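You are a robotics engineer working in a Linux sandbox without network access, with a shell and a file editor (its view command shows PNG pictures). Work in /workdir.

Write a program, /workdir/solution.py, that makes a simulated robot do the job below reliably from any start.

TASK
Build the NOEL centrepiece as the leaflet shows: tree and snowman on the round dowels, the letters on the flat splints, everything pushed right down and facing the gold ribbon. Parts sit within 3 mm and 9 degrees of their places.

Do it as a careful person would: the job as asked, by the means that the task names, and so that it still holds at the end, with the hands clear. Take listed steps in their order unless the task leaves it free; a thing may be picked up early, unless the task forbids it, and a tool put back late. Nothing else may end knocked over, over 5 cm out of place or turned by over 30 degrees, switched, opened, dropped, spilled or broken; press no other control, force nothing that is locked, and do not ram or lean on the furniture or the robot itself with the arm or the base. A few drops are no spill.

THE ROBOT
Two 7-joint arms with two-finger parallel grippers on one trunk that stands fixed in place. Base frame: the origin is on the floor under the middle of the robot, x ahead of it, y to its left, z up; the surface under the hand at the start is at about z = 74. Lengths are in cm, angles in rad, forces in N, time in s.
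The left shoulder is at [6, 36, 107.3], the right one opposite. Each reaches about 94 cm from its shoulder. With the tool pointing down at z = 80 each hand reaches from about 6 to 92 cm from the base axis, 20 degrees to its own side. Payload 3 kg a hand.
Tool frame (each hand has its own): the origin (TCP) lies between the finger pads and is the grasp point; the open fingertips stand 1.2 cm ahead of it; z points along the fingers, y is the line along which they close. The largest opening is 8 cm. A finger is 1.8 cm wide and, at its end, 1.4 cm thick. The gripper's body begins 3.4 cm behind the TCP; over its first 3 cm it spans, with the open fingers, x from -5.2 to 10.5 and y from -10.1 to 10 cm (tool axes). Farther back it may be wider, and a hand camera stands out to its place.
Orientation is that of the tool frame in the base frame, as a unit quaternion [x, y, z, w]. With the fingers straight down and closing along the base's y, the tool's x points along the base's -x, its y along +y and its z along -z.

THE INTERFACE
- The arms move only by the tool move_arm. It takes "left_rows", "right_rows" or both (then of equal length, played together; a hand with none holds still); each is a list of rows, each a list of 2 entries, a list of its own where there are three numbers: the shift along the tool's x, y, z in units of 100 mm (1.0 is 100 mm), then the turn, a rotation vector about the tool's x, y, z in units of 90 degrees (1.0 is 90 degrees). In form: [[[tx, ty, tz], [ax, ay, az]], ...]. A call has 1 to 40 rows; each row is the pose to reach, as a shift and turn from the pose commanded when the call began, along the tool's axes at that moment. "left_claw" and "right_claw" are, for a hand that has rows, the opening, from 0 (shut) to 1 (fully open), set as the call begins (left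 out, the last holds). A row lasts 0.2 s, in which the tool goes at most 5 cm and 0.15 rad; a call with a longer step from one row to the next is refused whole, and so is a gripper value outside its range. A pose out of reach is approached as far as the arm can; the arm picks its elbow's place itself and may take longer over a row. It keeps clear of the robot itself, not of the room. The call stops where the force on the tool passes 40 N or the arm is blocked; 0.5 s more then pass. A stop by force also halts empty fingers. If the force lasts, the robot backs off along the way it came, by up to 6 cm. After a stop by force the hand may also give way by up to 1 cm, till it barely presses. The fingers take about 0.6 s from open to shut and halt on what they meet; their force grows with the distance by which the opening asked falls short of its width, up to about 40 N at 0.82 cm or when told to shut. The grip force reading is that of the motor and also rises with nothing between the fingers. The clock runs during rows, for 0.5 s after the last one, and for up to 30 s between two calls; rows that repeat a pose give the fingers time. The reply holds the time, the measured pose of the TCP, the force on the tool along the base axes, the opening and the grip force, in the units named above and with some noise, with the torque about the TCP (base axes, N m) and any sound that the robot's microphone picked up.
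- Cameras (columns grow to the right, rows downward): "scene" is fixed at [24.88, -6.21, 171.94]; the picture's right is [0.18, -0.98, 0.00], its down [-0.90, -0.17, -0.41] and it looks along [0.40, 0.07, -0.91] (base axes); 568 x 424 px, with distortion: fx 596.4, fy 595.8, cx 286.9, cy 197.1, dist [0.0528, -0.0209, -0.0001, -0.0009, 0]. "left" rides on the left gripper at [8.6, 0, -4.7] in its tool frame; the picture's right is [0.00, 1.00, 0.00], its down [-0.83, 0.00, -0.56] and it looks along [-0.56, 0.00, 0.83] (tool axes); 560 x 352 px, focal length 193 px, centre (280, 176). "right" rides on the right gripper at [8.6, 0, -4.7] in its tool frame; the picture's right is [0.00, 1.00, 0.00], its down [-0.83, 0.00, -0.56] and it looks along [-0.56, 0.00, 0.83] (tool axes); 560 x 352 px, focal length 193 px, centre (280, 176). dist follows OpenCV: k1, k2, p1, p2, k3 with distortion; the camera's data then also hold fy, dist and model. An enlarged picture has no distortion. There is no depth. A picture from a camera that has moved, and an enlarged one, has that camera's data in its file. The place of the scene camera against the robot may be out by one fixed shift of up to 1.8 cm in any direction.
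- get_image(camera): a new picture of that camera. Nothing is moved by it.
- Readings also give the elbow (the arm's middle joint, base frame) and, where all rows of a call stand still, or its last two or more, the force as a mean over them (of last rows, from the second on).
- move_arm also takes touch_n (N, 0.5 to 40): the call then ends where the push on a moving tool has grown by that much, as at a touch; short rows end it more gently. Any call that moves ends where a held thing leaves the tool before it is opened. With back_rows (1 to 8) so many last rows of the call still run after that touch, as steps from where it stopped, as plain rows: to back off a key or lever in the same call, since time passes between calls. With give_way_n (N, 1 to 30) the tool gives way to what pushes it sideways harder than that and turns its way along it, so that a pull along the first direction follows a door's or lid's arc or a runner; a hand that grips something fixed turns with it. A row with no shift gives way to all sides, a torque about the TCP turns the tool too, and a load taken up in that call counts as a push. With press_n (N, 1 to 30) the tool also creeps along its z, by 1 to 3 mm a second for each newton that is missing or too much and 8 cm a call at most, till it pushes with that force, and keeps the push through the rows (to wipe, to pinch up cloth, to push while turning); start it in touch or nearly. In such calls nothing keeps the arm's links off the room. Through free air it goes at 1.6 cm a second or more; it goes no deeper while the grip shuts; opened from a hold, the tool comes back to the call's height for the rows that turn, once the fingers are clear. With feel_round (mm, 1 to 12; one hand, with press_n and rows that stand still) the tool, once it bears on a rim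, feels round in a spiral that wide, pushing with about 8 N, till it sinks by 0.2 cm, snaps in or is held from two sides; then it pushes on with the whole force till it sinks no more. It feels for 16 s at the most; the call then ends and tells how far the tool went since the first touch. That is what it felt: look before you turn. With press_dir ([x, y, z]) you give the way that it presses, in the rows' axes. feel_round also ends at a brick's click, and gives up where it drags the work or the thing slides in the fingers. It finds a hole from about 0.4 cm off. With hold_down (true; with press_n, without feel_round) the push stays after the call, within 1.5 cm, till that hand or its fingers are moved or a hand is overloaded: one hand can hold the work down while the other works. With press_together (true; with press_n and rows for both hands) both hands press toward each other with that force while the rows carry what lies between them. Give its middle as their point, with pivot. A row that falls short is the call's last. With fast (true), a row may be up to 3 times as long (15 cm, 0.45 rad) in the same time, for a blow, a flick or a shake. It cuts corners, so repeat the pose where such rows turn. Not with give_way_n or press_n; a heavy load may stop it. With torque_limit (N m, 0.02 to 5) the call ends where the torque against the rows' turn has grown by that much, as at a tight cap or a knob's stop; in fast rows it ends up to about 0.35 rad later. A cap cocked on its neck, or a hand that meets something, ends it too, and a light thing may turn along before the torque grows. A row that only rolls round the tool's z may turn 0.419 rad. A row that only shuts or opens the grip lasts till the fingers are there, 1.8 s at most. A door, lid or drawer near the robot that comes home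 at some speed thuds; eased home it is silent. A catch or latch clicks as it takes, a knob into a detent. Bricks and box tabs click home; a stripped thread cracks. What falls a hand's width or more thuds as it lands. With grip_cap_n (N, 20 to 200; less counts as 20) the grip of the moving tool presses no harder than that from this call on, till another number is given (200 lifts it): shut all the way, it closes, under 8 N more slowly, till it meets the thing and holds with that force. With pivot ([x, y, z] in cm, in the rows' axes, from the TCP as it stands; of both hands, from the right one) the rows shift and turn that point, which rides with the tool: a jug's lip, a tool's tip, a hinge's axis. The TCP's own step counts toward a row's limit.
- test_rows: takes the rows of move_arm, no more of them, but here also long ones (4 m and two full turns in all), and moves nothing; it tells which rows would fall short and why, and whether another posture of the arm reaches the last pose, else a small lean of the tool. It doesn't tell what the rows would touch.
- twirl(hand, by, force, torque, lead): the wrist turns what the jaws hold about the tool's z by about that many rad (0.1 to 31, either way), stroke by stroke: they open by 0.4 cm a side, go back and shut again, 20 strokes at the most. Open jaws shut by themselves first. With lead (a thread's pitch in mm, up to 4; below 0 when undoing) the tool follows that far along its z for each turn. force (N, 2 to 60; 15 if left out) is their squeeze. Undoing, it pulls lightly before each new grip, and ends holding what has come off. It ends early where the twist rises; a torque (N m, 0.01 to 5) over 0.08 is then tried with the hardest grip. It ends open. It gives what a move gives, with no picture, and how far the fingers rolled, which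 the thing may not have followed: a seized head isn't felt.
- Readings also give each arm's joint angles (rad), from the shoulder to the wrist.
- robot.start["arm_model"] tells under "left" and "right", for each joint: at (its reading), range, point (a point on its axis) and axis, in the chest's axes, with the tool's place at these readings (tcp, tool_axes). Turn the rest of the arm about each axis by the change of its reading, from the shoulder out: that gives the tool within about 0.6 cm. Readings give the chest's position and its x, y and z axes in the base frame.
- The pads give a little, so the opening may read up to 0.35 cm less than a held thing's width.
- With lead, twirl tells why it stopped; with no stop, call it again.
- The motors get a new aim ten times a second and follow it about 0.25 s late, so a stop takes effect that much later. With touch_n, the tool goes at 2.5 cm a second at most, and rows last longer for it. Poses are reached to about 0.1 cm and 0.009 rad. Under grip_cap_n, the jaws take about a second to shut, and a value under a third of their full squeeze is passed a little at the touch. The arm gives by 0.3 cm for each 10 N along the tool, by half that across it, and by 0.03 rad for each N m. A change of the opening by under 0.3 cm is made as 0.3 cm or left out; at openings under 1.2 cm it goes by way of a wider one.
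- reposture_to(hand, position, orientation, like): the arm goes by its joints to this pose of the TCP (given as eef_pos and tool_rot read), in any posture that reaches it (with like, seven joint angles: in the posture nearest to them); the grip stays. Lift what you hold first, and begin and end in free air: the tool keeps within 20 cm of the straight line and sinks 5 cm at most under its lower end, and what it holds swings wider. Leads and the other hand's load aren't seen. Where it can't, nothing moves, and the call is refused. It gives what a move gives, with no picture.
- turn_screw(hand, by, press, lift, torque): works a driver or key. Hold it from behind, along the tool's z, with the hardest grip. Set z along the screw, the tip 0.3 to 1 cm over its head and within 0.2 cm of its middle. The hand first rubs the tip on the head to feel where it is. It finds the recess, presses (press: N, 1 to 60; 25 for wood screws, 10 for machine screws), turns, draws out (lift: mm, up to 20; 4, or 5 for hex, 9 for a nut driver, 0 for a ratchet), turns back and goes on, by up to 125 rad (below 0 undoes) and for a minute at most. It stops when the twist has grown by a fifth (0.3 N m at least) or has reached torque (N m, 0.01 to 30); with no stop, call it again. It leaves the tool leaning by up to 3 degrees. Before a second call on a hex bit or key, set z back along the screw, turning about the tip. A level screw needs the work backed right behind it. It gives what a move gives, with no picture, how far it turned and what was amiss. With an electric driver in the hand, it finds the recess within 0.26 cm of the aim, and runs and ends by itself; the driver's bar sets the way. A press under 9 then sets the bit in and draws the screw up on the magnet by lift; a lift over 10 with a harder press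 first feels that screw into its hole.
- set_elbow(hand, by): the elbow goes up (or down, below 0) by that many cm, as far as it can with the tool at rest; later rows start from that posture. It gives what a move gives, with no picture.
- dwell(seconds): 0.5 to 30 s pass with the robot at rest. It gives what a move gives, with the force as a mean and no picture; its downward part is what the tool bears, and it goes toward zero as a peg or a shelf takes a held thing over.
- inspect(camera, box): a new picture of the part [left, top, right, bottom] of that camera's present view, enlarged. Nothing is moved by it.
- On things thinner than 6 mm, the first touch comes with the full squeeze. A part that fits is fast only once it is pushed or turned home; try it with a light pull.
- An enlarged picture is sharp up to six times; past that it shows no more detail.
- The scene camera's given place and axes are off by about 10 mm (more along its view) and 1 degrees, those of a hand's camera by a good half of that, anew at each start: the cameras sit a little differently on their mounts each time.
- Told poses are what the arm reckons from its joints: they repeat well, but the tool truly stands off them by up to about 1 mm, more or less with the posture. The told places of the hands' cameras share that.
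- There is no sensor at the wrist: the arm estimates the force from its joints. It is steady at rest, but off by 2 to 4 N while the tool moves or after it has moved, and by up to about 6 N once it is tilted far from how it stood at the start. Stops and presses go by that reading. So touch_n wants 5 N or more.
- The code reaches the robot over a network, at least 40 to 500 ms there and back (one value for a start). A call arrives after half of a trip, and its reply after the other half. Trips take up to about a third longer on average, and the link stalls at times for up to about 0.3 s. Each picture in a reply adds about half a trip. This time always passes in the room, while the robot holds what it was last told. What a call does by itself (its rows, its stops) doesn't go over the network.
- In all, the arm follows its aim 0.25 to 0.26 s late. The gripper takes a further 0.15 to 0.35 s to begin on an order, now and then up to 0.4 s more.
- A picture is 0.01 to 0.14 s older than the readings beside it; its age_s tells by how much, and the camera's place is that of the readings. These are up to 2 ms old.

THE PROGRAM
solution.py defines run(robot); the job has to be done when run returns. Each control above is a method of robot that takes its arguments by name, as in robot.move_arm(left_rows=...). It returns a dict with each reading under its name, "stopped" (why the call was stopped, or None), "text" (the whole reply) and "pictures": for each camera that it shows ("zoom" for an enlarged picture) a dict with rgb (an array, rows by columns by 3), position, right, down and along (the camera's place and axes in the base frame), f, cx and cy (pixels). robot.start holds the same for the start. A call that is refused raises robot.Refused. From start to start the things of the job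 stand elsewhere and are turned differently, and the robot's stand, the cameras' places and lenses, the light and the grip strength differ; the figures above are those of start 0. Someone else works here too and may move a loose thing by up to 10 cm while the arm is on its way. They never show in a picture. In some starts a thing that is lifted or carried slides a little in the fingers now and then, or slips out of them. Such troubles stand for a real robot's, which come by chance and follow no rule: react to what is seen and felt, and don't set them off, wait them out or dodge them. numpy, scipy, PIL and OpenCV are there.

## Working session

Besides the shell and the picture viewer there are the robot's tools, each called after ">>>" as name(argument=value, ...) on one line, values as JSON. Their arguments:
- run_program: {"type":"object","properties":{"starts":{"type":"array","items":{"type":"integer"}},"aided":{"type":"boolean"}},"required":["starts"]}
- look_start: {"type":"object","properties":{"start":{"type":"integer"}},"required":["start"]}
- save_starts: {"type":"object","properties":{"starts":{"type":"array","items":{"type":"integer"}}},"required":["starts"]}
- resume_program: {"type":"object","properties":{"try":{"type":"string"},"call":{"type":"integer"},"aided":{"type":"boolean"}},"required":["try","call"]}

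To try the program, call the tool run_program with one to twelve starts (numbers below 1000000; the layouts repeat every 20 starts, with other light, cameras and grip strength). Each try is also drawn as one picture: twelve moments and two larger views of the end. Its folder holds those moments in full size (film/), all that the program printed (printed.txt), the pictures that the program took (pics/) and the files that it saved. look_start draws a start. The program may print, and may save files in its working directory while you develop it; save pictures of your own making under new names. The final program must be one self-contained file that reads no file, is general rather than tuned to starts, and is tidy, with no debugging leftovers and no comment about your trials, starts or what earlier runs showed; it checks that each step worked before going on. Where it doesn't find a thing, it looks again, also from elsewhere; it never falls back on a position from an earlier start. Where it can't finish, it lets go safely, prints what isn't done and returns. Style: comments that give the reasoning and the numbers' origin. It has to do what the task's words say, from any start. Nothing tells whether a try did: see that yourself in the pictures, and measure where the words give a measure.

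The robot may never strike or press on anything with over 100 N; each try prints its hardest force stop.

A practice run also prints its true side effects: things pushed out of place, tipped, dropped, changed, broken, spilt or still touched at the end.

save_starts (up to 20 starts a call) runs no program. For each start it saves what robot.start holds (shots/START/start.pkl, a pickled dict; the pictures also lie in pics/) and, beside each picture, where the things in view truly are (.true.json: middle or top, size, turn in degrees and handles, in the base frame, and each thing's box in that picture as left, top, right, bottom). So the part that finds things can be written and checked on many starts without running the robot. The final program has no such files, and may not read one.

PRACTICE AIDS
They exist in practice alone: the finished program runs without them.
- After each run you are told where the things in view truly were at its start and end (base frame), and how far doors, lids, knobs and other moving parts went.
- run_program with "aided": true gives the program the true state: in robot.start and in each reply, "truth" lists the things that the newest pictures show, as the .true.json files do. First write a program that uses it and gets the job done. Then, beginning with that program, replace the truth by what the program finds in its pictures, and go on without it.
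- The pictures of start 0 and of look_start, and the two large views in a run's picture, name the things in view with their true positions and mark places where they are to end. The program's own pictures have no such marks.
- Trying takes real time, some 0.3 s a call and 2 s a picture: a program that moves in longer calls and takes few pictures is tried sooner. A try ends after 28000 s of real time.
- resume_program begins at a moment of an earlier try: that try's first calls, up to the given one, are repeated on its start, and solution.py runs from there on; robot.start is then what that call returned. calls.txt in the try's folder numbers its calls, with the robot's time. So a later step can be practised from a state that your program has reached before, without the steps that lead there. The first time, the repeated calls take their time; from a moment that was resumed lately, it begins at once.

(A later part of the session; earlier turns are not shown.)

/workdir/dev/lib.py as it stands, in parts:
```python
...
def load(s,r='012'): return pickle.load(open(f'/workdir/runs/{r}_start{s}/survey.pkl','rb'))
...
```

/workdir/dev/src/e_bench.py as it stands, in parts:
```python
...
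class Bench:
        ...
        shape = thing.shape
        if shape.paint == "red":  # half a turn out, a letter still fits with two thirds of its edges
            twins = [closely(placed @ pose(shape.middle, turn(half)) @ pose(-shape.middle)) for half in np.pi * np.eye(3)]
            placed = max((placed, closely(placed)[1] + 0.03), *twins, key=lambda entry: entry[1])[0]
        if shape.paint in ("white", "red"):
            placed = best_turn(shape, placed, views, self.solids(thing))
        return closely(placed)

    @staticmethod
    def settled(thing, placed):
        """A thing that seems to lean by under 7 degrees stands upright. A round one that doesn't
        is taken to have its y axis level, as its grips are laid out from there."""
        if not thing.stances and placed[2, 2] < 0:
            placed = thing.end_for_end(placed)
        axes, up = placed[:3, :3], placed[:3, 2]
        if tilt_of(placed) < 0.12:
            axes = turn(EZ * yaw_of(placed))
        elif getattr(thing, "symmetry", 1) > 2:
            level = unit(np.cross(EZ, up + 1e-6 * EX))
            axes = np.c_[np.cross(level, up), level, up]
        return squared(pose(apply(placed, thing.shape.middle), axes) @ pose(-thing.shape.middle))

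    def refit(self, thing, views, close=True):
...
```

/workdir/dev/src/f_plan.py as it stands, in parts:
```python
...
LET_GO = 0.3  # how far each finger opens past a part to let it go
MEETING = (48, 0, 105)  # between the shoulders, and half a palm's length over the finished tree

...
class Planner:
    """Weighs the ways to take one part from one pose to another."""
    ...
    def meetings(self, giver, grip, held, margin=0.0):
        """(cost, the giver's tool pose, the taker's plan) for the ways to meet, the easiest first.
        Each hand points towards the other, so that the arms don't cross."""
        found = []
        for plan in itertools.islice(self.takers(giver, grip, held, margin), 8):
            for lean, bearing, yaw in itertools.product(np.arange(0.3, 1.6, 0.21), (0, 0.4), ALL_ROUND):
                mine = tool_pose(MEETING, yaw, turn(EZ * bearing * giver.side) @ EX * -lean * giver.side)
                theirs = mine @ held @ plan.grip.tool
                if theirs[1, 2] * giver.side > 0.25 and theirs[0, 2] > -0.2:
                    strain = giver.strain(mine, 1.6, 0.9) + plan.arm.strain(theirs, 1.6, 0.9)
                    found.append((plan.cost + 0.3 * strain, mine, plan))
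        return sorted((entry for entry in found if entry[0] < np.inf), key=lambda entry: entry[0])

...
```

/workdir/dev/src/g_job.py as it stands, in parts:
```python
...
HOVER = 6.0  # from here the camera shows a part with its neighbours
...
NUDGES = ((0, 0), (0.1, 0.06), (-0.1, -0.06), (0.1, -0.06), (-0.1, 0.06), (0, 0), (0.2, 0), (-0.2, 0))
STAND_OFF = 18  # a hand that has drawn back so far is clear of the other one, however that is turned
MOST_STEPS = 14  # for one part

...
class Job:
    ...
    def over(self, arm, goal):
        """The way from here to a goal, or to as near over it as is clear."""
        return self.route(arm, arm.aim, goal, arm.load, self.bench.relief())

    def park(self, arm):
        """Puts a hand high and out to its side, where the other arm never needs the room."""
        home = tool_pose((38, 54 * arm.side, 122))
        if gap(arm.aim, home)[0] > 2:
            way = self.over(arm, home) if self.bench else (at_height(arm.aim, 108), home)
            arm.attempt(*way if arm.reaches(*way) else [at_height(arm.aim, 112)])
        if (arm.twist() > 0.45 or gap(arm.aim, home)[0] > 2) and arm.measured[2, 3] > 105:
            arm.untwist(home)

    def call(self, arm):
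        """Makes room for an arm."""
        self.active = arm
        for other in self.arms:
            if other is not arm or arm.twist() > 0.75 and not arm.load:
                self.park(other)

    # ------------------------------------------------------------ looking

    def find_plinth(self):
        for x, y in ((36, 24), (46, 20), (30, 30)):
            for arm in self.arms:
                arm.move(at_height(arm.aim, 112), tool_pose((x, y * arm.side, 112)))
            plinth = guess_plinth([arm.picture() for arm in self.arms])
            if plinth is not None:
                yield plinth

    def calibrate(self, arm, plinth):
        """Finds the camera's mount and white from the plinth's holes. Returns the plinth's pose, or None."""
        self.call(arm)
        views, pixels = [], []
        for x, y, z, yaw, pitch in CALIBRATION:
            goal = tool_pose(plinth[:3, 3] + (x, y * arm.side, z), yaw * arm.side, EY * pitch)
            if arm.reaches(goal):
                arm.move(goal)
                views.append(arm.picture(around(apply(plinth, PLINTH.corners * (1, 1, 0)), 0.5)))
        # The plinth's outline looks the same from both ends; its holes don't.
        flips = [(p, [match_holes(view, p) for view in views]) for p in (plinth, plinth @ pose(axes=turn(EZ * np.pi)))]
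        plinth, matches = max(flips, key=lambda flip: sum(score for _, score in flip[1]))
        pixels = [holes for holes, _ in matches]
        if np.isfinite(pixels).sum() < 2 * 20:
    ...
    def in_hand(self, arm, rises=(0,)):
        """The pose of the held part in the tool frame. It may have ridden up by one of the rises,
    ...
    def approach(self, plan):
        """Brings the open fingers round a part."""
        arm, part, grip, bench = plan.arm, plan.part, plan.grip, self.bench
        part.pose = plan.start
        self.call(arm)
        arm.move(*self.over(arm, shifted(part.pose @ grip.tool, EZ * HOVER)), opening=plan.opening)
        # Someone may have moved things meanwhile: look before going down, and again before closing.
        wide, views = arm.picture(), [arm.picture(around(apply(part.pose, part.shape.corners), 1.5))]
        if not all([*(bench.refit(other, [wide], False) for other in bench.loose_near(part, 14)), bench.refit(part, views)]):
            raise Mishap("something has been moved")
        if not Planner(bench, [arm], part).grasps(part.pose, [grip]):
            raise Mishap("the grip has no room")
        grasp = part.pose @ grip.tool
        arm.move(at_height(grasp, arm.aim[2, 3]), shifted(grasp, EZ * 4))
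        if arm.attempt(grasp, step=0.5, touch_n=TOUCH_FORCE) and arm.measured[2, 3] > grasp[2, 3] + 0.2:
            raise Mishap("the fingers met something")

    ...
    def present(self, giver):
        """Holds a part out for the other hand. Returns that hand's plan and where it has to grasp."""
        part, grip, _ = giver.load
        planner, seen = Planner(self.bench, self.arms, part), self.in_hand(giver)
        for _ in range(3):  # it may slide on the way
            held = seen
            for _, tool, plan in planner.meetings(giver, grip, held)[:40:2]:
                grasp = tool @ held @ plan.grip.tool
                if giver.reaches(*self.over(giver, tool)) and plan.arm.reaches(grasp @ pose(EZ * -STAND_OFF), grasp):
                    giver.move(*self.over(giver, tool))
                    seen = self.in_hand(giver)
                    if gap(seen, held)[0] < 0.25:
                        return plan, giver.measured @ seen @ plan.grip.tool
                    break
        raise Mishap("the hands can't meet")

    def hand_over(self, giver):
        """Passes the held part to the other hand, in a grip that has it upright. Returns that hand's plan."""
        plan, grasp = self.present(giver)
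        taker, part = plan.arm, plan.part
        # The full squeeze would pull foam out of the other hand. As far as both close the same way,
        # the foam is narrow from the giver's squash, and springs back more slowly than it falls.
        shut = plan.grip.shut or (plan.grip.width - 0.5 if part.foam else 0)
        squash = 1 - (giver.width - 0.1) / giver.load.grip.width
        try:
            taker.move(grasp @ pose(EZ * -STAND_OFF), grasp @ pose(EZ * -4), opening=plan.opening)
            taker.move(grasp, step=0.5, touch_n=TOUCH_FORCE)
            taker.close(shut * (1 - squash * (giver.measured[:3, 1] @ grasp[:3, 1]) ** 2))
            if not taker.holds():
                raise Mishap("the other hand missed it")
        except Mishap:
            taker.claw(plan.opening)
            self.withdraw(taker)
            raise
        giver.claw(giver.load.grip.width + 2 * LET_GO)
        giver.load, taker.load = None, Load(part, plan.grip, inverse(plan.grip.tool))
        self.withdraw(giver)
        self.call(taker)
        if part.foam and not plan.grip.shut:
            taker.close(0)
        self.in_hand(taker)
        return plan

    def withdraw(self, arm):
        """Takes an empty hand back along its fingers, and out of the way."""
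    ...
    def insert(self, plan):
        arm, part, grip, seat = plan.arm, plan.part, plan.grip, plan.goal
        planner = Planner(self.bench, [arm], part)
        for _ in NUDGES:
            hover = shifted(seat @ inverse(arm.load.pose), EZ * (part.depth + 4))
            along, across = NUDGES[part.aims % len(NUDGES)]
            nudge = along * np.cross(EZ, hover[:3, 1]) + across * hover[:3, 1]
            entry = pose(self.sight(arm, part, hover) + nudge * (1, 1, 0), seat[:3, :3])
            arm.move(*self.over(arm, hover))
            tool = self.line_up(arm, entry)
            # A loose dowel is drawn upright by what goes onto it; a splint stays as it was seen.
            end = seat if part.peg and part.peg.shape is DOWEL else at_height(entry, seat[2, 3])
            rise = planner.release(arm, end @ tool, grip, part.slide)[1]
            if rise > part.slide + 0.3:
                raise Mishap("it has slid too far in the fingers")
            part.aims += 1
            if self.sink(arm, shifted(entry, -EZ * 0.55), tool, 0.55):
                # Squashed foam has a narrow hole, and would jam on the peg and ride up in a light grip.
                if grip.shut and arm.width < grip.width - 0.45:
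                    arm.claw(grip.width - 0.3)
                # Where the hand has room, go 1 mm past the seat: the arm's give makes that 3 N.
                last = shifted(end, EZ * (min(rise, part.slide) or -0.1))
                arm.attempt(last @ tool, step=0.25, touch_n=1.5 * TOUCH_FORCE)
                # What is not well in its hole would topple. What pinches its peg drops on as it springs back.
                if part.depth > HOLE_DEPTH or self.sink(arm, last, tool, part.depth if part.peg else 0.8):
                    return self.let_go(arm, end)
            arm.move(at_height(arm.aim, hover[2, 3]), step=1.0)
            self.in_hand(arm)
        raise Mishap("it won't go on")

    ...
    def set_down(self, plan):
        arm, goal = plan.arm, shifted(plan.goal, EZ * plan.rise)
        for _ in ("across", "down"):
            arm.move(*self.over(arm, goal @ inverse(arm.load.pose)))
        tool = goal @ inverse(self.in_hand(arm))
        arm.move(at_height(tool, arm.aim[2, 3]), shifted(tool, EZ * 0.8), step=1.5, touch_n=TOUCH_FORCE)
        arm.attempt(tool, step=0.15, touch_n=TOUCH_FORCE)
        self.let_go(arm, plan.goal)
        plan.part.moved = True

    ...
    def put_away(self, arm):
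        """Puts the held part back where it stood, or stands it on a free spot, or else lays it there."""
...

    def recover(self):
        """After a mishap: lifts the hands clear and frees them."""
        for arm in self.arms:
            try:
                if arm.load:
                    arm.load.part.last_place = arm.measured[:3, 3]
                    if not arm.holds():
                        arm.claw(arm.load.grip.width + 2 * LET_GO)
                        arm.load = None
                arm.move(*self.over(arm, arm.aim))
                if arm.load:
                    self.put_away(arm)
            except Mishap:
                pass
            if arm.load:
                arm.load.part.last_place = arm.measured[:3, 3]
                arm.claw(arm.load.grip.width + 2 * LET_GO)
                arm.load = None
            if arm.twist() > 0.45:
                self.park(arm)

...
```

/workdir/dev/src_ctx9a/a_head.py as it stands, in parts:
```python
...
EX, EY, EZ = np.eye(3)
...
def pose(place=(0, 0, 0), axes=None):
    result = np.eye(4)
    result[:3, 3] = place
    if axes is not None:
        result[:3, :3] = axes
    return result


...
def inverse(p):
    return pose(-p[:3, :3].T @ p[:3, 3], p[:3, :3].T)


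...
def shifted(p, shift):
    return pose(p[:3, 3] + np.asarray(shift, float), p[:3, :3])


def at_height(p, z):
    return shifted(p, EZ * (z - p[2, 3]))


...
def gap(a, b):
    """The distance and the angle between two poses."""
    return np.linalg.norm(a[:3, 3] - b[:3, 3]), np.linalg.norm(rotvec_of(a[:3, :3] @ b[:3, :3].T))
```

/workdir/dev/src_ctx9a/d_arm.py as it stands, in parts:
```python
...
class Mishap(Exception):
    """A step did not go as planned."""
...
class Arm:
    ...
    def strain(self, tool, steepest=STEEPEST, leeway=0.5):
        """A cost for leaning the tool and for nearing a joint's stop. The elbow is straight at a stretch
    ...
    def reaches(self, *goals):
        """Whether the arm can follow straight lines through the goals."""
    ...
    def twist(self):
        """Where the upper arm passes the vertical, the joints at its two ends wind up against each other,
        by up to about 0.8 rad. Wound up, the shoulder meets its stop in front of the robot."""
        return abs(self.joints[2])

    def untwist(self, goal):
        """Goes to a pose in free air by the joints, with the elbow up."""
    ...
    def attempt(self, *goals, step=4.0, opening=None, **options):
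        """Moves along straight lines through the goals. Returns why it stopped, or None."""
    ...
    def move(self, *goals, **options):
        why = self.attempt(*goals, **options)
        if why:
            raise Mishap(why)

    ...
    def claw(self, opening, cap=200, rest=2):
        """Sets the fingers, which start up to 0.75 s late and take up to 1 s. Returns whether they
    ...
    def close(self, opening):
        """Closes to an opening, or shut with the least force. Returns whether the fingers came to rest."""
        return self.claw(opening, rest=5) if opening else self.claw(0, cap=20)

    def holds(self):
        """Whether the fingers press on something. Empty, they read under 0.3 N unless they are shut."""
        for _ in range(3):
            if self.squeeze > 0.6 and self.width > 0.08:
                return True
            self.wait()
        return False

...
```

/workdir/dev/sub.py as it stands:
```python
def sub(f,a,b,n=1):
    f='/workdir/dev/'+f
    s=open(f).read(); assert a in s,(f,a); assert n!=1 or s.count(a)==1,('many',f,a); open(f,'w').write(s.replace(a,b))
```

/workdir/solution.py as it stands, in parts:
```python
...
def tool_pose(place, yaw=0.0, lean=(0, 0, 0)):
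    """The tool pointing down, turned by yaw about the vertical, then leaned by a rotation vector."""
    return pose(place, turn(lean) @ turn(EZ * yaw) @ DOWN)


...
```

```bash
cd /workdir; python3 - <<'E'
import pickle,glob,numpy as np
np.set_printoptions(precision=3,suppress=True,linewidth=200)
f=glob.glob('shots/*/start.pkl')[0]
S=pickle.load(open(f,'rb'))
print(f)
for n in('left','right'):
    m=S['arm_model'][n]
    print(n, m.keys() if isinstance(m,dict) else type(m))
    for k,v in m.items():
        if k=='joints':
            for j in v: print('  ',j)
        else: print(k,v)
E
ls runs/045_start23; head -5 runs/045_start23/calls.txt
```

```text
shots/3/start.pkl
left dict_keys(['at', 'range', 'point', 'axis', 'slides', 'tcp', 'tool_axes'])
at [0.04171, 0.03264, 0.06562, 1.95983, -0.00297, 1.14965, 0.10786]
range [[-2.86234, 2.86234], [-1.72788, 1.72788], [-2.86234, 2.86234], [0.10472, 3.03687], [-2.86234, 2.86234], [-0.57596, 3.12414], [-3.64774, 2.07694]]
point [[6.0, 36.0, 0.0], [6.0, 36.0, 0.0], [7.03, 35.96, 31.58], [15.23, 35.07, 31.31], [53.42, 30.95, 23.13], [53.42, 30.95, 23.13], [62.16, 30.0, 12.43]]
axis [[0.0, 0.0, -1.0], [0.0417, 0.9991, 0.0], [-0.0326, 0.0014, -0.9995], [0.107, 0.9943, -0.0021], [-0.9071, 0.0985, 0.4091], [0.1082, 0.9941, 0.0005], [0.0004, -0.0005, 1.0]]
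slides [False, False, False, False, False, False, False]
tcp [62.16, 30.0, 2.43]
tool_axes [[-1.0, 0.0006, 0.0004], [0.0006, 1.0, 0.0005], [-0.0004, 0.0005, -1.0]]
right dict_keys(['at', 'range', 'point', 'axis', 'slides', 'tcp', 'tool_axes'])
at [0.19844, -0.0452, 0.10367, 2.12092, 0.00576, 1.065, 0.3002]
range [[-2.86234, 2.86234], [-1.72788, 1.72788], [-2.86234, 2.86234], [0.10472, 3.03687], [-2.86234, 2.86234], [-0.57596, 3.12414], [-3.64774, 2.07694]]
point [[6.0, -36.0, 0.0], [6.0, -36.0, 0.0], [4.6, -36.28, 31.57], [12.47, -33.83, 31.94], [48.38, -22.7, 20.58], [48.38, -22.7, 20.58], [56.79, -20.1, 9.89]]
axis [[0.0, 0.0, 1.0], [-0.1972, 0.9804, 0.0], [-0.0444, -0.0089, 0.999], [-0.2974, 0.9547, -0.0047], [0.8362, 0.2581, -0.4838], [-0.2948, 0.9556, 0.0004], [0.0007, 0.0006, -1.0]]
slides [False, False, False, False, False, False, False]
tcp [56.8, -20.09, -0.11]
tool_axes [[-1.0, 0.001, -0.0007], [0.001, 1.0, 0.0006], [0.0007, 0.0006, -1.0]]
calls.txt
film
film.png
log.txt
ov
pics
printed.txt
solution.py
1 2.5 s move_arm
2 4.7 s move_arm
3 4.8 s get_image
4 4.9 s get_image
5 5.4 s test_rows
```

```bash
cd /workdir/dev; cp -r src src_ctx10a; cat > e.py <<'E'
from sub import sub
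J='src/g_job.py'
sub(J,'''        if gap(arm.aim, home)[0] > 2:
            way = self.over(arm, home) if self.bench else (at_height(arm.aim, 108), home)
            arm.attempt(*way if arm.reaches(*way) else [at_height(arm.aim, 112)])
        if (arm.twist() > 0.45 or gap(arm.aim, home)[0] > 2) and arm.measured[2, 3] > 105:
            arm.untwist(home)
''','''        if gap(arm.aim, home)[0] > 2:
            way = self.over(arm, home) if self.bench else (at_height(arm.aim, 108), home)
            arm.attempt(*way if arm.reaches(*way) else [at_height(arm.aim, 112)])
        if arm.twist() > 0.45 or gap(arm.aim, home)[0] > 2:
            arm.untwist(home)
        if gap(arm.aim, home)[0] > 2:
            raise Mishap(f"the {arm.name} arm can't get out of the way")

    def travel(self, arm, goal, **options):
        """Goes the way over to a goal, from a fresh posture if the present one would meet a joint's stop."""
        if not arm.reaches(*self.over(arm, goal)):
            self.park(arm)
            if not arm.reaches(*self.over(arm, goal)):
                raise Mishap("it is out of reach")
        arm.move(*self.over(arm, goal), **options)
''')
sub(J,'''        arm.move(*self.over(arm, shifted(part.pose @ grip.tool, EZ * HOVER)), opening=plan.opening)
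''','''        self.travel(arm, shifted(part.pose @ grip.tool, EZ * HOVER), opening=plan.opening)
''')
sub(J,'''        planner, seen = Planner(self.bench, self.arms, part), self.in_hand(giver)
        for _ in range(3):  # it may slide on the way
            held = seen
            for _, tool, plan in planner.meetings(giver, grip, held)[:40:2]:
                grasp = tool @ held @ plan.grip.tool
                if giver.reaches(*self.over(giver, tool)) and plan.arm.reaches(grasp @ pose(EZ * -STAND_OFF), grasp):
                    giver.move(*self.over(giver, tool))
                    seen = self.in_hand(giver)
                    if gap(seen, held)[0] < 0.25:
                        return plan, giver.measured @ seen @ plan.grip.tool
                    break
        raise Mishap("the hands can't meet")
''','''        planner, back, refused = Planner(self.bench, self.arms, part), pose(EZ * -STAND_OFF), set()
        for _ in range(5):  # it may slide on the way, and the robot has its own idea of how near its hands may come
            self.park(giver)
            held = self.in_hand(giver)
            meetings = [(tool, plan) for _, tool, plan in planner.meetings(giver, grip, held) if id(plan.grip) not in refused]
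            for tool, plan in meetings[:90:3]:
                grasp = tool @ held @ plan.grip.tool
                if plan.arm.reaches(grasp @ back, grasp) and giver.reaches(*self.over(giver, tool), tool @ back):
                    break
            else:
                break
            giver.move(*self.over(giver, tool))
            seen = self.in_hand(giver)
            if not plan.arm.reaches(grasp @ back, grasp):
                refused.add(id(plan.grip))
            elif gap(seen, held)[0] < 0.25:
                return plan, giver.measured @ seen @ plan.grip.tool
        raise Mishap("the hands can't meet")
''')
sub(J,'''        self.call(taker)
        if part.foam and not plan.grip.shut:
            taker.close(0)
        self.in_hand(taker)
''','''        if part.foam and not plan.grip.shut:
            taker.close(0)
        self.call(taker)
        self.park(taker)
        self.in_hand(taker)
''')
sub(J,'''            arm.move(*self.over(arm, hover))
            tool = self.line_up''','''            self.travel(arm, hover)
            tool = self.line_up''')
sub(J,'''        for _ in ("across", "down"):
            arm.move(*self.over(arm, goal @ inverse(arm.load.pose)))
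''','''        for _ in ("across", "down"):
            self.travel(arm, goal @ inverse(arm.load.pose))
''')
sub(J,'''        for arm in self.arms:
            try:
                if arm.load:
                    arm.load.part.last_place = arm.measured[:3, 3]
                    if not arm.holds():
                        arm.claw(arm.load.grip.width + 2 * LET_GO)
                        arm.load = None
                arm.move(*self.over(arm, arm.aim))
                if arm.load:
                    self.put_away(arm)
            except Mishap:
                pass
            if arm.load:
                arm.load.part.last_place = arm.measured[:3, 3]
                arm.claw(arm.load.grip.width + 2 * LET_GO)
                arm.load = None
            if arm.twist() > 0.45:
                self.park(arm)
''','''        for arm in self.arms:
            if arm.load and not arm.holds():
                self.give_up_load(arm)
            arm.attempt(*self.over(arm, arm.aim))
            for _ in range(2):  # again, from a fresh posture
                with contextlib.suppress(Mishap):
                    if arm.twist() > 0.45:
                        self.park(arm)
                    if arm.load:
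                        self.put_away(arm)
            if arm.load:
                self.give_up_load(arm)
''')
sub(J,'''    def recover(self):''','''    @staticmethod
    def give_up_load(arm):
        arm.load.part.last_place = arm.measured[:3, 3]
        arm.claw(arm.load.grip.width + 2 * LET_GO)
        arm.load = None

    def recover(self):''')
sub('src/d_arm.py','''        """Where the upper arm passes the vertical, the joints at its two ends wind up against each other,
        by up to about 0.8 rad. Wound up, the shoulder meets its stop in front of the robot."""
        return abs(self.joints[2])''','''        """Where the upper arm passes the vertical, the joints at its two ends wind up against each other,
        by up to about 0.8 rad; a long lean does that to the forearm. Wound up, they meet their stops early."""
        return np.abs(self.joints[[2, 4]]).max()''')
sub('src/f_plan.py','MEETING = (48, 0, 105)','MEETING = (54, 0, 105)')
sub('src/f_plan.py','''                    strain = giver.strain(mine, 1.6, 0.9) + plan.arm.strain(theirs, 1.6, 0.9)
                    found.append((plan.cost + 0.3 * strain, mine, plan))''','''                    strain = sum(arm.strain(tool @ pose(EZ * -back), 1.6, 0.9)
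                                 for arm, tool in ((giver, mine), (plan.arm, theirs)) for back in (0, STAND_OFF))
                    found.append((plan.cost + 0.15 * strain, mine, plan))''')
sub('src/f_plan.py','''MEETING = (''','''STAND_OFF = 18  # a hand that has drawn back so far is clear of the other one, however that is turned
MEETING = (''')
sub(J,'''STAND_OFF = 18  # a hand that has drawn back so far is clear of the other one, however that is turned
''','')
E
python3 e.py; sed -n 1,85p src/a_head.py
```

```text
"""Builds the NOEL centrepiece in the leaflet's order."""
import copy
import itertools
from collections import namedtuple

import cv2
import numpy as np
from scipy import linalg, ndimage
from scipy.optimize import least_squares
from scipy.spatial import ConvexHull, KDTree
from scipy.spatial.transform import Rotation

# ---------------------------------------------------------------- geometry
# Lengths are in cm. A pose is a 4 x 4 matrix.

EX, EY, EZ = np.eye(3)


def unit(v):
    return np.asarray(v, float) / max(np.linalg.norm(v), 1e-12)


def turn(rotvec):
    return Rotation.from_rotvec(np.asarray(rotvec, float)).as_matrix()


def rotvec_of(matrix):
    return Rotation.from_matrix(matrix[:3, :3]).as_rotvec()


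def pose(place=(0, 0, 0), axes=None):
    result = np.eye(4)
    result[:3, 3] = place
    if axes is not None:
        result[:3, :3] = axes
    return result


def squared(p):
    """The pose with its axes made square again, after rounding or many products."""
    return pose(p[:3, 3], turn(rotvec_of(p)))


def inverse(p):
    return pose(-p[:3, :3].T @ p[:3, 3], p[:3, :3].T)


def apply(p, points):
    return np.asarray(points, float) @ p[:3, :3].T + p[:3, 3]


def shifted(p, shift):
    return pose(p[:3, 3] + np.asarray(shift, float), p[:3, :3])


def at_height(p, z):
    return shifted(p, EZ * (z - p[2, 3]))


def wrap(angle):
    return (angle + np.pi) % (2 * np.pi) - np.pi


def swing(a, b):
    """The shortest turn, as a rotation vector, that takes direction a to direction b."""
    axis = np.cross(a, b)
    if np.linalg.norm(axis) < 1e-9:
        axis = np.cross(a, EX if abs(a[0]) < 0.9 else EY) * 1e-9
    return unit(axis) * np.arctan2(np.linalg.norm(axis), np.dot(a, b))


def tilt_of(p):
    """How far a part's own z leans from upright."""
    return np.arccos(np.clip(p[2, 2], -1, 1))


def yaw_of(p):
    """A part's turn about the vertical, once its lean is taken out."""
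    upright = turn(swing(p[:3, 2], EZ)) @ p[:3, :3]
    return np.arctan2(upright[1, 0], upright[0, 0])


def gap(a, b):
    """The distance and the angle between two poses."""
    return np.linalg.norm(a[:3, 3] - b[:3, 3]), np.linalg.norm(rotvec_of(a[:3, :3] @ b[:3, :3].T))
```

```bash
cd /workdir/dev; cat > e.py <<'E'
from sub import sub
J='src/g_job.py'
sub('src/a_head.py','import copy\n','import contextlib\nimport copy\n')
sub(J,'''        """Puts a hand high and out to its side, where the other arm never needs the room."""
        home = tool_pose((38, 54 * arm.side, 122))
''','''        """Puts a hand high and out to its side, where the other arm never needs the room. A load stays over the board."""
        home = tool_pose((54, 26 * arm.side, 106) if arm.load else (38, 54 * arm.side, 122))
''')
sub(J,'''            if arm.load and not arm.holds():
                self.give_up_load(arm)
            arm.attempt(*self.over(arm, arm.aim))
            for _ in range(2):  # again, from a fresh posture
                with contextlib.suppress(Mishap):
                    if arm.twist() > 0.45:
                        self.park(arm)
                    if arm.load:
                        self.put_away(arm)
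''','''            for again in (False, True):
                if arm.load and not arm.holds():
                    self.give_up_load(arm)
                with contextlib.suppress(Mishap):
                    arm.attempt(*self.over(arm, arm.aim))
                    if again and (arm.load or arm.twist() > 0.45):
                        self.park(arm)
                    if arm.load:
                        self.put_away(arm)
''')
E
python3 e.py; ./build.sh hook_log.py
grep -n "def run" /workdir/solution.py
```

```text
2192:def run(robot):
2298:def run(robot):
```

>>> run_program(starts=[41,42,43,44,45,46,47,48])

```text
start 41: the program ran to its end; ended at 1561 s after 1440 calls; force stops 1, the hardest at 40 N; side effects: none; picture: runs/046_start41/film.png
truly, at the start (base frame, cm): round bamboo dowel middle [54.1, 33.9, 80.4], turned -90.0 degrees; round bamboo dowel middle [54.1, 30.0, 80.4], turned -90.0 degrees; flat bamboo splint middle [34.3, 36.8, 76.5], turned -90.0 degrees; flat bamboo splint middle [34.3, 34.2, 76.5], turned -90.0 degrees; flat bamboo splint middle [34.3, 31.6, 76.5], turned -90.0 degrees; largest green tree tier middle [45.8, 24.0, 75.9], turned -90.0 degrees; large green tree tier middle [32.9, 43.8, 75.7], turned -178.0 degrees; small green tree tier middle [49.5, 40.6, 75.9], turned -52.0 degrees; smallest green tree tier middle [37.8, 23.8, 75.9], turned -90.0 degrees; gold tree star middle [54.2, 22.0, 77.1], turned -90.0 degrees; snowman body middle [53.7, -8.0, 77.1], turned -103.0 degrees; snowman head middle [42.7, -31.6, 76.6], turned -168.0 degrees; black snowman hat middle [30.4, -24.0, 75.9], turned 77.0 degrees; red letter n middle [45.9, -26.3, 78.0], turned 2.0 degrees; red letter o middle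 [36.3, -15.3, 78.0], turned -90.0 degrees; red letter e middle [33.8, -32.0, 78.0], turned 1.0 degrees
truly, at the end (base frame, cm): largest green tree tier middle [43.3, 12.2, 78.7], turned -105.0 degrees; large green tree tier middle [43.2, 12.2, 80.7], turned 106.0 degrees; small green tree tier middle [43.2, 12.2, 82.7], turned -80.0 degrees; smallest green tree tier middle [43.2, 12.2, 84.7], turned -107.0 degrees; gold tree star middle [43.2, 12.2, 87.9], turned -89.0 degrees; snowman body middle [43.3, -2.2, 79.9], turned -90.0 degrees; snowman head middle [42.8, -2.2, 83.9], turned -90.0 degrees; black snowman hat middle [43.3, -2.2, 86.7], turned 90.0 degrees; red letter n middle [37.1, 13.9, 80.8], turned -90.0 degrees; red letter o middle [37.1, 7.5, 80.8], turned -90.0 degrees; red letter e middle [37.2, 1.5, 80.8], turned -90.0 degrees; red letter l middle [37.1, -4.1, 80.8], turned -90.0 degrees
The centrepiece is built.

start 42: the program ran to its end; ended at 1690 s after 1519 calls; force stops 0; side effects: none; picture: runs/046_start42/film.png
truly, at the start (base frame, cm): round bamboo dowel middle [59.1, 18.9, 80.4], turned -90.0 degrees; round bamboo dowel middle [59.1, 15.0, 80.4], turned -90.0 degrees; largest green tree tier middle [50.8, 9.0, 75.9], turned -90.0 degrees; large green tree tier middle [50.8, 17.0, 75.9], turned -90.0 degrees; small green tree tier middle [34.0, 22.7, 75.9], turned -115.0 degrees; smallest green tree tier middle [42.8, 8.8, 75.9], turned -90.0 degrees; gold tree star middle [59.2, 7.0, 77.1], turned -90.0 degrees; snowman body middle [57.5, -28.0, 77.1], turned -166.0 degrees; snowman head middle [44.6, -39.7, 76.6], turned -12.0 degrees; black snowman hat middle [61.9, -39.1, 75.9], turned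 73.0 degrees; red letter n middle [52.6, -44.1, 78.0], turned 139.0 degrees; red letter o middle [43.1, -33.2, 78.0], turned -147.0 degrees; red letter e middle [35.9, -44.2, 78.0], turned -106.0 degrees; red letter l middle [53.8, -34.3, 78.0], turned -16.0 degrees; white foam plinth middle [45.8, -10.0, 76.3], turned -90.0 degrees; centrepiece work board middle [48.8, -10.0, 75.6], turned -90.0 degrees
truly, at the end (base frame, cm): flat bamboo splint middle [42.2, -7.5, 77.2], turned -90.0 degrees; flat bamboo splint middle [42.2, 0.6, 77.2], turned -90.0 degrees; flat bamboo splint middle [42.2, -19.1, 77.2], turned -90.0 degrees; largest green tree tier middle [48.4, -2.8, 78.7], turned -114.0 degrees; large green tree tier middle [48.4, -2.8, 80.7], turned -102.0 degrees; small green tree tier middle [48.4, -2.8, 82.7], turned -157.0 degrees; smallest green tree tier middle [48.4, -2.8, 84.7], turned -92.0 degrees; gold tree star middle [48.4, -2.8, 87.9], turned -92.0 degrees; snowman body middle [48.4, -17.2, 79.9], turned -90.0 degrees; snowman head middle [47.9, -17.2, 83.9], turned -90.0 degrees; black snowman hat middle [48.4, -17.2, 86.7], turned -137.0 degrees; red letter n middle [42.2, -1.2, 80.8], turned -90.0 degrees; red letter o middle [42.2, -7.5, 80.8], turned -90.0 degrees; red letter e middle [42.2, -13.5, 80.8], turned -90.0 degrees; red letter l middle [42.2, -19.1, 80.8], turned -90.0 degrees
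the small tier: the grip has no room
the body: it is turned
the body: it is turned
The centrepiece is built.

start 43: the program ran to its end; ended at 2124 s after 1564 calls; force stops 0; side effects: none; picture: runs/046_start43/film.png
truly, at the start (base frame, cm): round bamboo dowel middle [74.1, 33.9, 80.4], turned -90.0 degrees; round bamboo dowel middle [74.3, 30.1, 80.4], turned -90.0 degrees; largest green tree tier middle [65.8, 24.0, 75.9], turned -90.0 degrees; large green tree tier middle [77.1, 40.0, 75.9], turned 179.0 degrees; small green tree tier middle [49.9, 31.8, 75.9], turned 159.0 degrees; smallest green tree tier middle [57.5, 25.7, 75.9], turned -25.0 degrees; gold tree star middle [74.2, 22.0, 77.1], turned -90.0 degrees; snowman body middle [75.4, -7.6, 77.1], turned 138.0 degrees; snowman head middle [56.0, -22.4, 76.6], turned 146.0 degrees; black snowman hat middle [70.5, -27.1, 75.9], turned -113.0 degrees; red letter n middle [64.8, -24.4, 78.0], turned -90.0 degrees; red letter o middle [56.3, -15.4, 78.0], turned -90.0 degrees; red letter e middle [58.9, -31.8, 78.0], turned -113.0 degrees; red letter l middle [62.9, -18.6, 78.0], turned 155.0 degrees; white foam plinth middle [60.8, 5.0, 76.3], turned -90.0 degrees; centrepiece work board middle [63.8, 5.0, 75.6], turned -90.0 degrees
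truly, at the end (base frame, cm): largest green tree tier middle [63.3, 12.2, 78.7], turned -85.0 degrees; large green tree tier middle [63.3, 12.1, 80.7], turned 171.0 degrees; small green tree tier middle [63.3, 12.1, 82.7], turned 120.0 degrees; smallest green tree tier middle [63.3, 12.1, 84.7], turned 6.0 degrees; gold tree star middle [63.4, 12.1, 87.9], turned -89.0 degrees; snowman body middle [63.4, -2.2, 79.9], turned -90.0 degrees; snowman head middle [62.8, -2.2, 83.9], turned -90.0 degrees; black snowman hat middle [63.4, -2.3, 86.7], turned -165.0 degrees; red letter n middle [57.2, 13.8, 80.8], turned -91.0 degrees; red letter o middle [57.2, 7.5, 80.8], turned -90.0 degrees; red letter e middle [57.2, 1.6, 80.8], turned -90.0 degrees; red letter l middle [57.2, -4.2, 80.8], turned -90.0 degrees
the head: it is turned
the E: it is not in the hand
The centrepiece is built.

start 44: the program ran to its end; ended at 1987 s after 1331 calls; force stops 0; side effects: none; picture: runs/046_start44/film.png
truly, at the start (base frame, cm): round bamboo dowel middle [59.1, 18.9, 80.4], turned -90.0 degrees; round bamboo dowel middle [59.1, 15.0, 80.4], turned -90.0 degrees; largest green tree tier middle [50.8, 9.0, 75.9], turned -90.0 degrees; large green tree tier middle [34.9, 27.8, 75.9], turned 79.0 degrees; small green tree tier middle [33.3, -0.6, 75.7], turned -169.0 degrees; smallest green tree tier middle [42.8, 8.8, 75.9], turned -90.0 degrees; gold tree star middle [62.3, 13.7, 77.1], turned 97.0 degrees; snowman body middle [68.3, -35.5, 76.2], turned -165.0 degrees; snowman head middle [54.7, -34.7, 76.6], turned -124.0 degrees; black snowman hat middle [60.2, -46.2, 75.9], turned 101.0 degrees; red letter n middle [49.2, -43.6, 78.0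], turned 164.0 degrees; red letter o middle [43.5, -29.1, 78.0], turned -63.0 degrees; red letter e middle [35.9, -46.1, 78.0], turned 28.0 degrees; red letter l middle [50.8, -27.9, 78.0], turned 93.0 degrees; centrepiece leaflet middle [78.0, -5.6, 87.3], turned -92.0 degrees; centrepiece work board middle [48.8, -10.0, 75.6], turned -90.0 degrees
truly, at the end (base frame, cm): flat bamboo splint middle [42.2, -19.1, 77.2], turned 90.0 degrees; flat bamboo splint middle [42.2, 0.7, 77.2], turned -89.0 degrees; flat bamboo splint middle [42.2, -7.4, 77.2], turned -90.0 degrees; largest green tree tier middle [48.4, -2.8, 78.7], turned -115.0 degrees; large green tree tier middle [48.4, -2.8, 80.7], turned -53.0 degrees; small green tree tier middle [48.4, -2.7, 82.7], turned 59.0 degrees; smallest green tree tier middle [48.4, -2.7, 84.7], turned -107.0 degrees; gold tree star middle [48.4, -2.7, 87.9], turned 91.0 degrees; snowman body middle [48.4, -17.1, 79.9], turned -89.0 degrees; snowman head middle [47.9, -17.1, 83.9], turned -89.0 degrees; black snowman hat middle [48.4, -17.2, 86.7], turned 146.0 degrees; red letter n middle [43.8, -7.3, 80.2], turned -14.0 degrees; red letter o middle [43.5, -29.1, 78.0], turned -63.0 degrees; red letter e middle [35.9, -46.1, 78.0], turned 28.0 degrees; red letter l middle [50.8, -27.9, 78.0], turned 93.0 degrees
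the large tier: the grip has no room
the N: it is not in the hand
the N: the grip has no room
the N: the grip has no room
the N: the grip has no room
the N: the grip has no room
the N: the grip has no room
the N: the grip has no room
the N: the grip has no room
the N: the grip has no room
the N: the grip has no room
the N: the grip has no room
the N: the grip has no room
the N: the grip has no room
Not done: the N, the L, the O, the E

start 45: the program ran to its end; ended at 2342 s after 1701 calls; force stops 0; side effects: none; picture: runs/046_start45/film.png
truly, at the start (base frame, cm): round bamboo dowel middle [54.1, 28.9, 80.4], turned -90.0 degrees; round bamboo dowel middle [54.1, 25.0, 80.4], turned -90.0 degrees; flat bamboo splint middle [34.3, 31.8, 76.5], turned -90.0 degrees; flat bamboo splint middle [34.3, 29.2, 76.5], turned -90.0 degrees; flat bamboo splint middle [34.3, 26.6, 76.5], turned -90.0 degrees; flat bamboo splint middle [34.3, 24.0, 76.5], turned -90.0 degrees; largest green tree tier middle [45.8, 19.0, 75.9], turned -90.0 degrees; large green tree tier middle [55.8, 39.1, 75.6], turned -83.0 degrees; small green tree tier middle [36.5, 38.5, 75.8], turned -12.0 degrees; smallest green tree tier middle [37.5, 20.4, 75.9], turned 84.0 degrees; gold tree star middle [54.2, 17.0, 77.1], turned -90.0 degrees; snowman body middle [54.0, -11.1, 77.1], turned 20.0 degrees; snowman head middle [53.9, -35.3, 76.6], turned 39.0 degrees; black snowman hat middle [45.7, -35.3, 75.9], turned -113.0 degrees; red letter n middle [44.8, -29.3, 78.0], turned -90.0 degrees; red letter o middle [36.3, -20.3, 78.0], turned -90.0 degrees
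truly, at the end (base frame, cm): largest green tree tier middle [43.4, 7.1, 78.7], turned -120.0 degrees; large green tree tier middle [43.4, 7.1, 80.7], turned 168.0 degrees; small green tree tier middle [43.4, 7.1, 82.7], turned -162.0 degrees; smallest green tree tier middle [43.4, 7.0, 84.7], turned 29.0 degrees; gold tree star middle [43.4, 7.0, 87.9], turned -88.0 degrees; snowman body middle [43.5, -7.2, 79.9], turned -90.0 degrees; snowman head middle [42.9, -7.3, 83.9], turned -85.0 degrees; black snowman hat middle [43.4, -7.2, 86.7], turned -175.0 degrees; red letter n middle [37.2, 8.8, 80.8], turned -90.0 degrees; red letter o middle [37.2, 2.5, 80.8], turned -90.0 degrees; red letter e middle [37.2, -3.6, 80.8], turned -90.0 degrees; red letter l middle [37.2, -9.2, 80.8], turned -90.0 degrees
the smallest tier: it has moved
the N: it is not in the hand
the O: it is not in the hand
The centrepiece is built.

start 46: the program ran to its end; ended at 2759 s after 2051 calls; force stops 0; side effects: none; picture: runs/046_start46/film.png
truly, at the start (base frame, cm): round bamboo dowel middle [59.1, 18.9, 80.4], turned -90.0 degrees; round bamboo dowel middle [59.1, 15.0, 80.4], turned -90.0 degrees; flat bamboo splint middle [39.3, 21.8, 76.5], turned -90.0 degrees; flat bamboo splint middle [39.3, 19.2, 76.5], turned -90.0 degrees; flat bamboo splint middle [39.3, 14.0, 76.5], turned -90.0 degrees; largest green tree tier middle [50.8, 9.0, 75.9], turned -90.0 degrees; large green tree tier middle [46.0, 18.2, 75.9], turned -90.0 degrees; small green tree tier middle [34.9, 22.7, 75.9], turned -46.0 degrees; smallest green tree tier middle [45.3, 12.4, 75.9], turned 108.0 degrees; gold tree star middle [59.2, 7.0, 77.1], turned -90.0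 degrees; snowman body middle [59.2, -26.5, 77.1], turned -90.0 degrees; snowman head middle [46.8, -36.8, 76.6], turned 67.0 degrees; black snowman hat middle [62.1, -35.4, 75.9], turned -19.0 degrees; red letter n middle [53.0, -41.4, 78.0], turned 78.0 degrees; red letter o middle [43.6, -29.0, 78.0], turned 34.0 degrees; red letter e middle [35.7, -38.6, 78.0], turned 90.0 degrees
truly, at the end (base frame, cm): flat bamboo splint middle [42.3, 0.7, 77.2], turned -89.0 degrees; flat bamboo splint middle [42.3, -13.4, 77.2], turned -90.0 degrees; flat bamboo splint middle [42.3, -19.1, 77.2], turned -90.0 degrees; largest green tree tier middle [48.5, -2.8, 78.7], turned -120.0 degrees; large green tree tier middle [48.5, -2.8, 80.7], turned -45.0 degrees; small green tree tier middle [48.5, -2.8, 82.7], turned -87.0 degrees; smallest green tree tier middle [48.5, -2.8, 84.7], turned 93.0 degrees; gold tree star middle [48.5, -2.8, 87.9], turned -87.0 degrees; snowman body middle [48.5, -17.2, 79.9], turned -90.0 degrees; snowman head middle [48.0, -17.1, 83.9], turned -99.0 degrees; black snowman hat middle [48.5, -17.2, 86.7], turned 47.0 degrees; red letter n middle [42.4, -1.1, 80.8], turned -85.0 degrees; red letter o middle [42.3, -7.5, 80.8], turned 90.0 degrees; red letter e middle [48.1, -10.0, 78.7], turned 71.0 degrees; red letter l middle [42.3, -19.1, 80.8], turned -90.0 degrees
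the E: it is not in the hand
Not done: the E

start 47: the program ran to its end; ended at 1838 s after 1668 calls; force stops 1, the hardest at 40 N; side effects: none; picture: runs/046_start47/film.png
truly, at the start (base frame, cm): round bamboo dowel middle [54.1, 23.9, 80.4], turned -90.0 degrees; round bamboo dowel middle [54.1, 20.0, 80.4], turned -90.0 degrees; flat bamboo splint middle [34.3, 26.8, 76.5], turned -90.0 degrees; flat bamboo splint middle [34.3, 24.2, 76.5], turned -90.0 degrees; flat bamboo splint middle [34.3, 21.6, 76.5], turned -90.0 degrees; flat bamboo splint middle [34.3, 19.0, 76.5], turned -90.0 degrees; largest green tree tier middle [45.8, 14.0, 75.9], turned -90.0 degrees; large green tree tier middle [41.7, 25.4, 75.9], turned 173.0 degrees; small green tree tier middle [32.7, 34.2, 75.5], turned -129.0 degrees; smallest green tree tier middle [37.6, 16.3, 75.9], turned 170.0 degrees; gold tree star middle [54.2, 12.0, 77.1], turned -90.0 degrees; snowman body middle [66.1, -31.5, 76.2], turned -68.0 degrees; snowman head middle [53.6, -29.5, 76.6], turned -90.0 degrees; black snowman hat middle [35.1, -33.6, 75.9], turned -22.0 degrees; red letter n middle [47.4, -38.6, 78.0], turned 26.0 degrees; red letter o middle [36.3, -25.4, 78.0], turned -90.0 degrees
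truly, at the end (base frame, cm): flat bamboo splint middle [37.2, 5.6, 77.2], turned -90.0 degrees; largest green tree tier middle [43.5, 2.2, 78.7], turned -180.0 degrees; large green tree tier middle [43.4, 2.2, 80.7], turned 138.0 degrees; small green tree tier middle [43.4, 2.2, 82.7], turned 85.0 degrees; smallest green tree tier middle [43.4, 2.2, 84.7], turned 134.0 degrees; gold tree star middle [43.4, 2.2, 87.9], turned -91.0 degrees; snowman body middle [43.5, -12.2, 79.9], turned -90.0 degrees; snowman head middle [42.9, -12.2, 83.9], turned -90.0 degrees; black snowman hat middle [43.4, -12.2, 86.7], turned -50.0 degrees; red letter n middle [37.3, 3.9, 80.8], turned -90.0 degrees; red letter o middle [37.2, -2.5, 80.8], turned -91.0 degrees; red letter e middle [37.3, -8.5, 80.8], turned -90.0 degrees; red letter l middle [37.3, -14.1, 80.8], turned -90.0 degrees
the largest tier: the fingers met something
the head: it is turned
the N: stopped in row 2 (right hand): the held thing left the tool; the commanded pose is now the measured one
The centrepiece is built.

start 48: the program ran to its end; ended at 1778 s after 1586 calls; force stops 0; side effects: none; picture: runs/046_start48/film.png
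truly, at the start (base frame, cm): round bamboo dowel middle [64.1, 33.9, 80.4], turned -90.0 degrees; round bamboo dowel middle [64.1, 30.0, 80.4], turned -90.0 degrees; flat bamboo splint middle [44.3, 36.8, 76.5], turned -90.0 degrees; flat bamboo splint middle [44.3, 34.2, 76.5], turned -90.0 degrees; flat bamboo splint middle [44.3, 31.6, 76.5], turned -90.0 degrees; flat bamboo splint middle [44.3, 29.0, 76.5], turned -90.0 degrees; largest green tree tier middle [55.8, 24.0, 75.9], turned -90.0 degrees; large green tree tier middle [37.6, 37.6, 75.6], turned -125.0 degrees; small green tree tier middle [50.5, 37.4, 75.9], turned -5.0 degrees; smallest green tree tier middle [48.7, 28.5, 75.9], turned -139.0 degrees; gold tree star middle [63.8, 0.1, 77.1], turned -12.0 degrees; snowman body middle [62.9, -11.2, 77.1], turned -11.0 degrees; snowman head middle [68.8, -24.8, 76.6], turned 114.0 degrees; black snowman hat middle [47.2, -30.6, 75.9], turned 18.0 degrees; red letter n middle [61.0, -30.3, 78.0], turned 162.0 degrees; red letter o middle [46.3, -15.4, 78.0], turned -90.0 degrees
truly, at the end (base frame, cm): flat bamboo splint middle [47.3, 15.7, 77.2], turned 90.0 degrees; flat bamboo splint middle [47.3, -4.1, 77.2], turned 90.0 degrees; largest green tree tier middle [53.4, 12.3, 78.7], turned -115.0 degrees; large green tree tier middle [53.4, 12.3, 80.7], turned 75.0 degrees; small green tree tier middle [53.4, 12.3, 82.7], turned -29.0 degrees; smallest green tree tier middle [53.4, 12.2, 84.7], turned 175.0 degrees; gold tree star middle [53.4, 12.3, 87.9], turned -90.0 degrees; snowman body middle [53.5, -2.1, 79.9], turned -90.0 degrees; snowman head middle [52.9, -2.1, 83.9], turned -90.0 degrees; black snowman hat middle [53.5, -2.1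, 86.7], turned 18.0 degrees; red letter n middle [47.3, 13.9, 80.8], turned -90.0 degrees; red letter o middle [47.2, 7.6, 80.8], turned -90.0 degrees; red letter e middle [47.3, 1.6, 80.8], turned -90.0 degrees; red letter l middle [47.2, -4.1, 80.8], turned -90.0 degrees
the body: it is turned
the body: it is turned
the head: it is turned
the E: it is not in the hand
The centrepiece is built.
```

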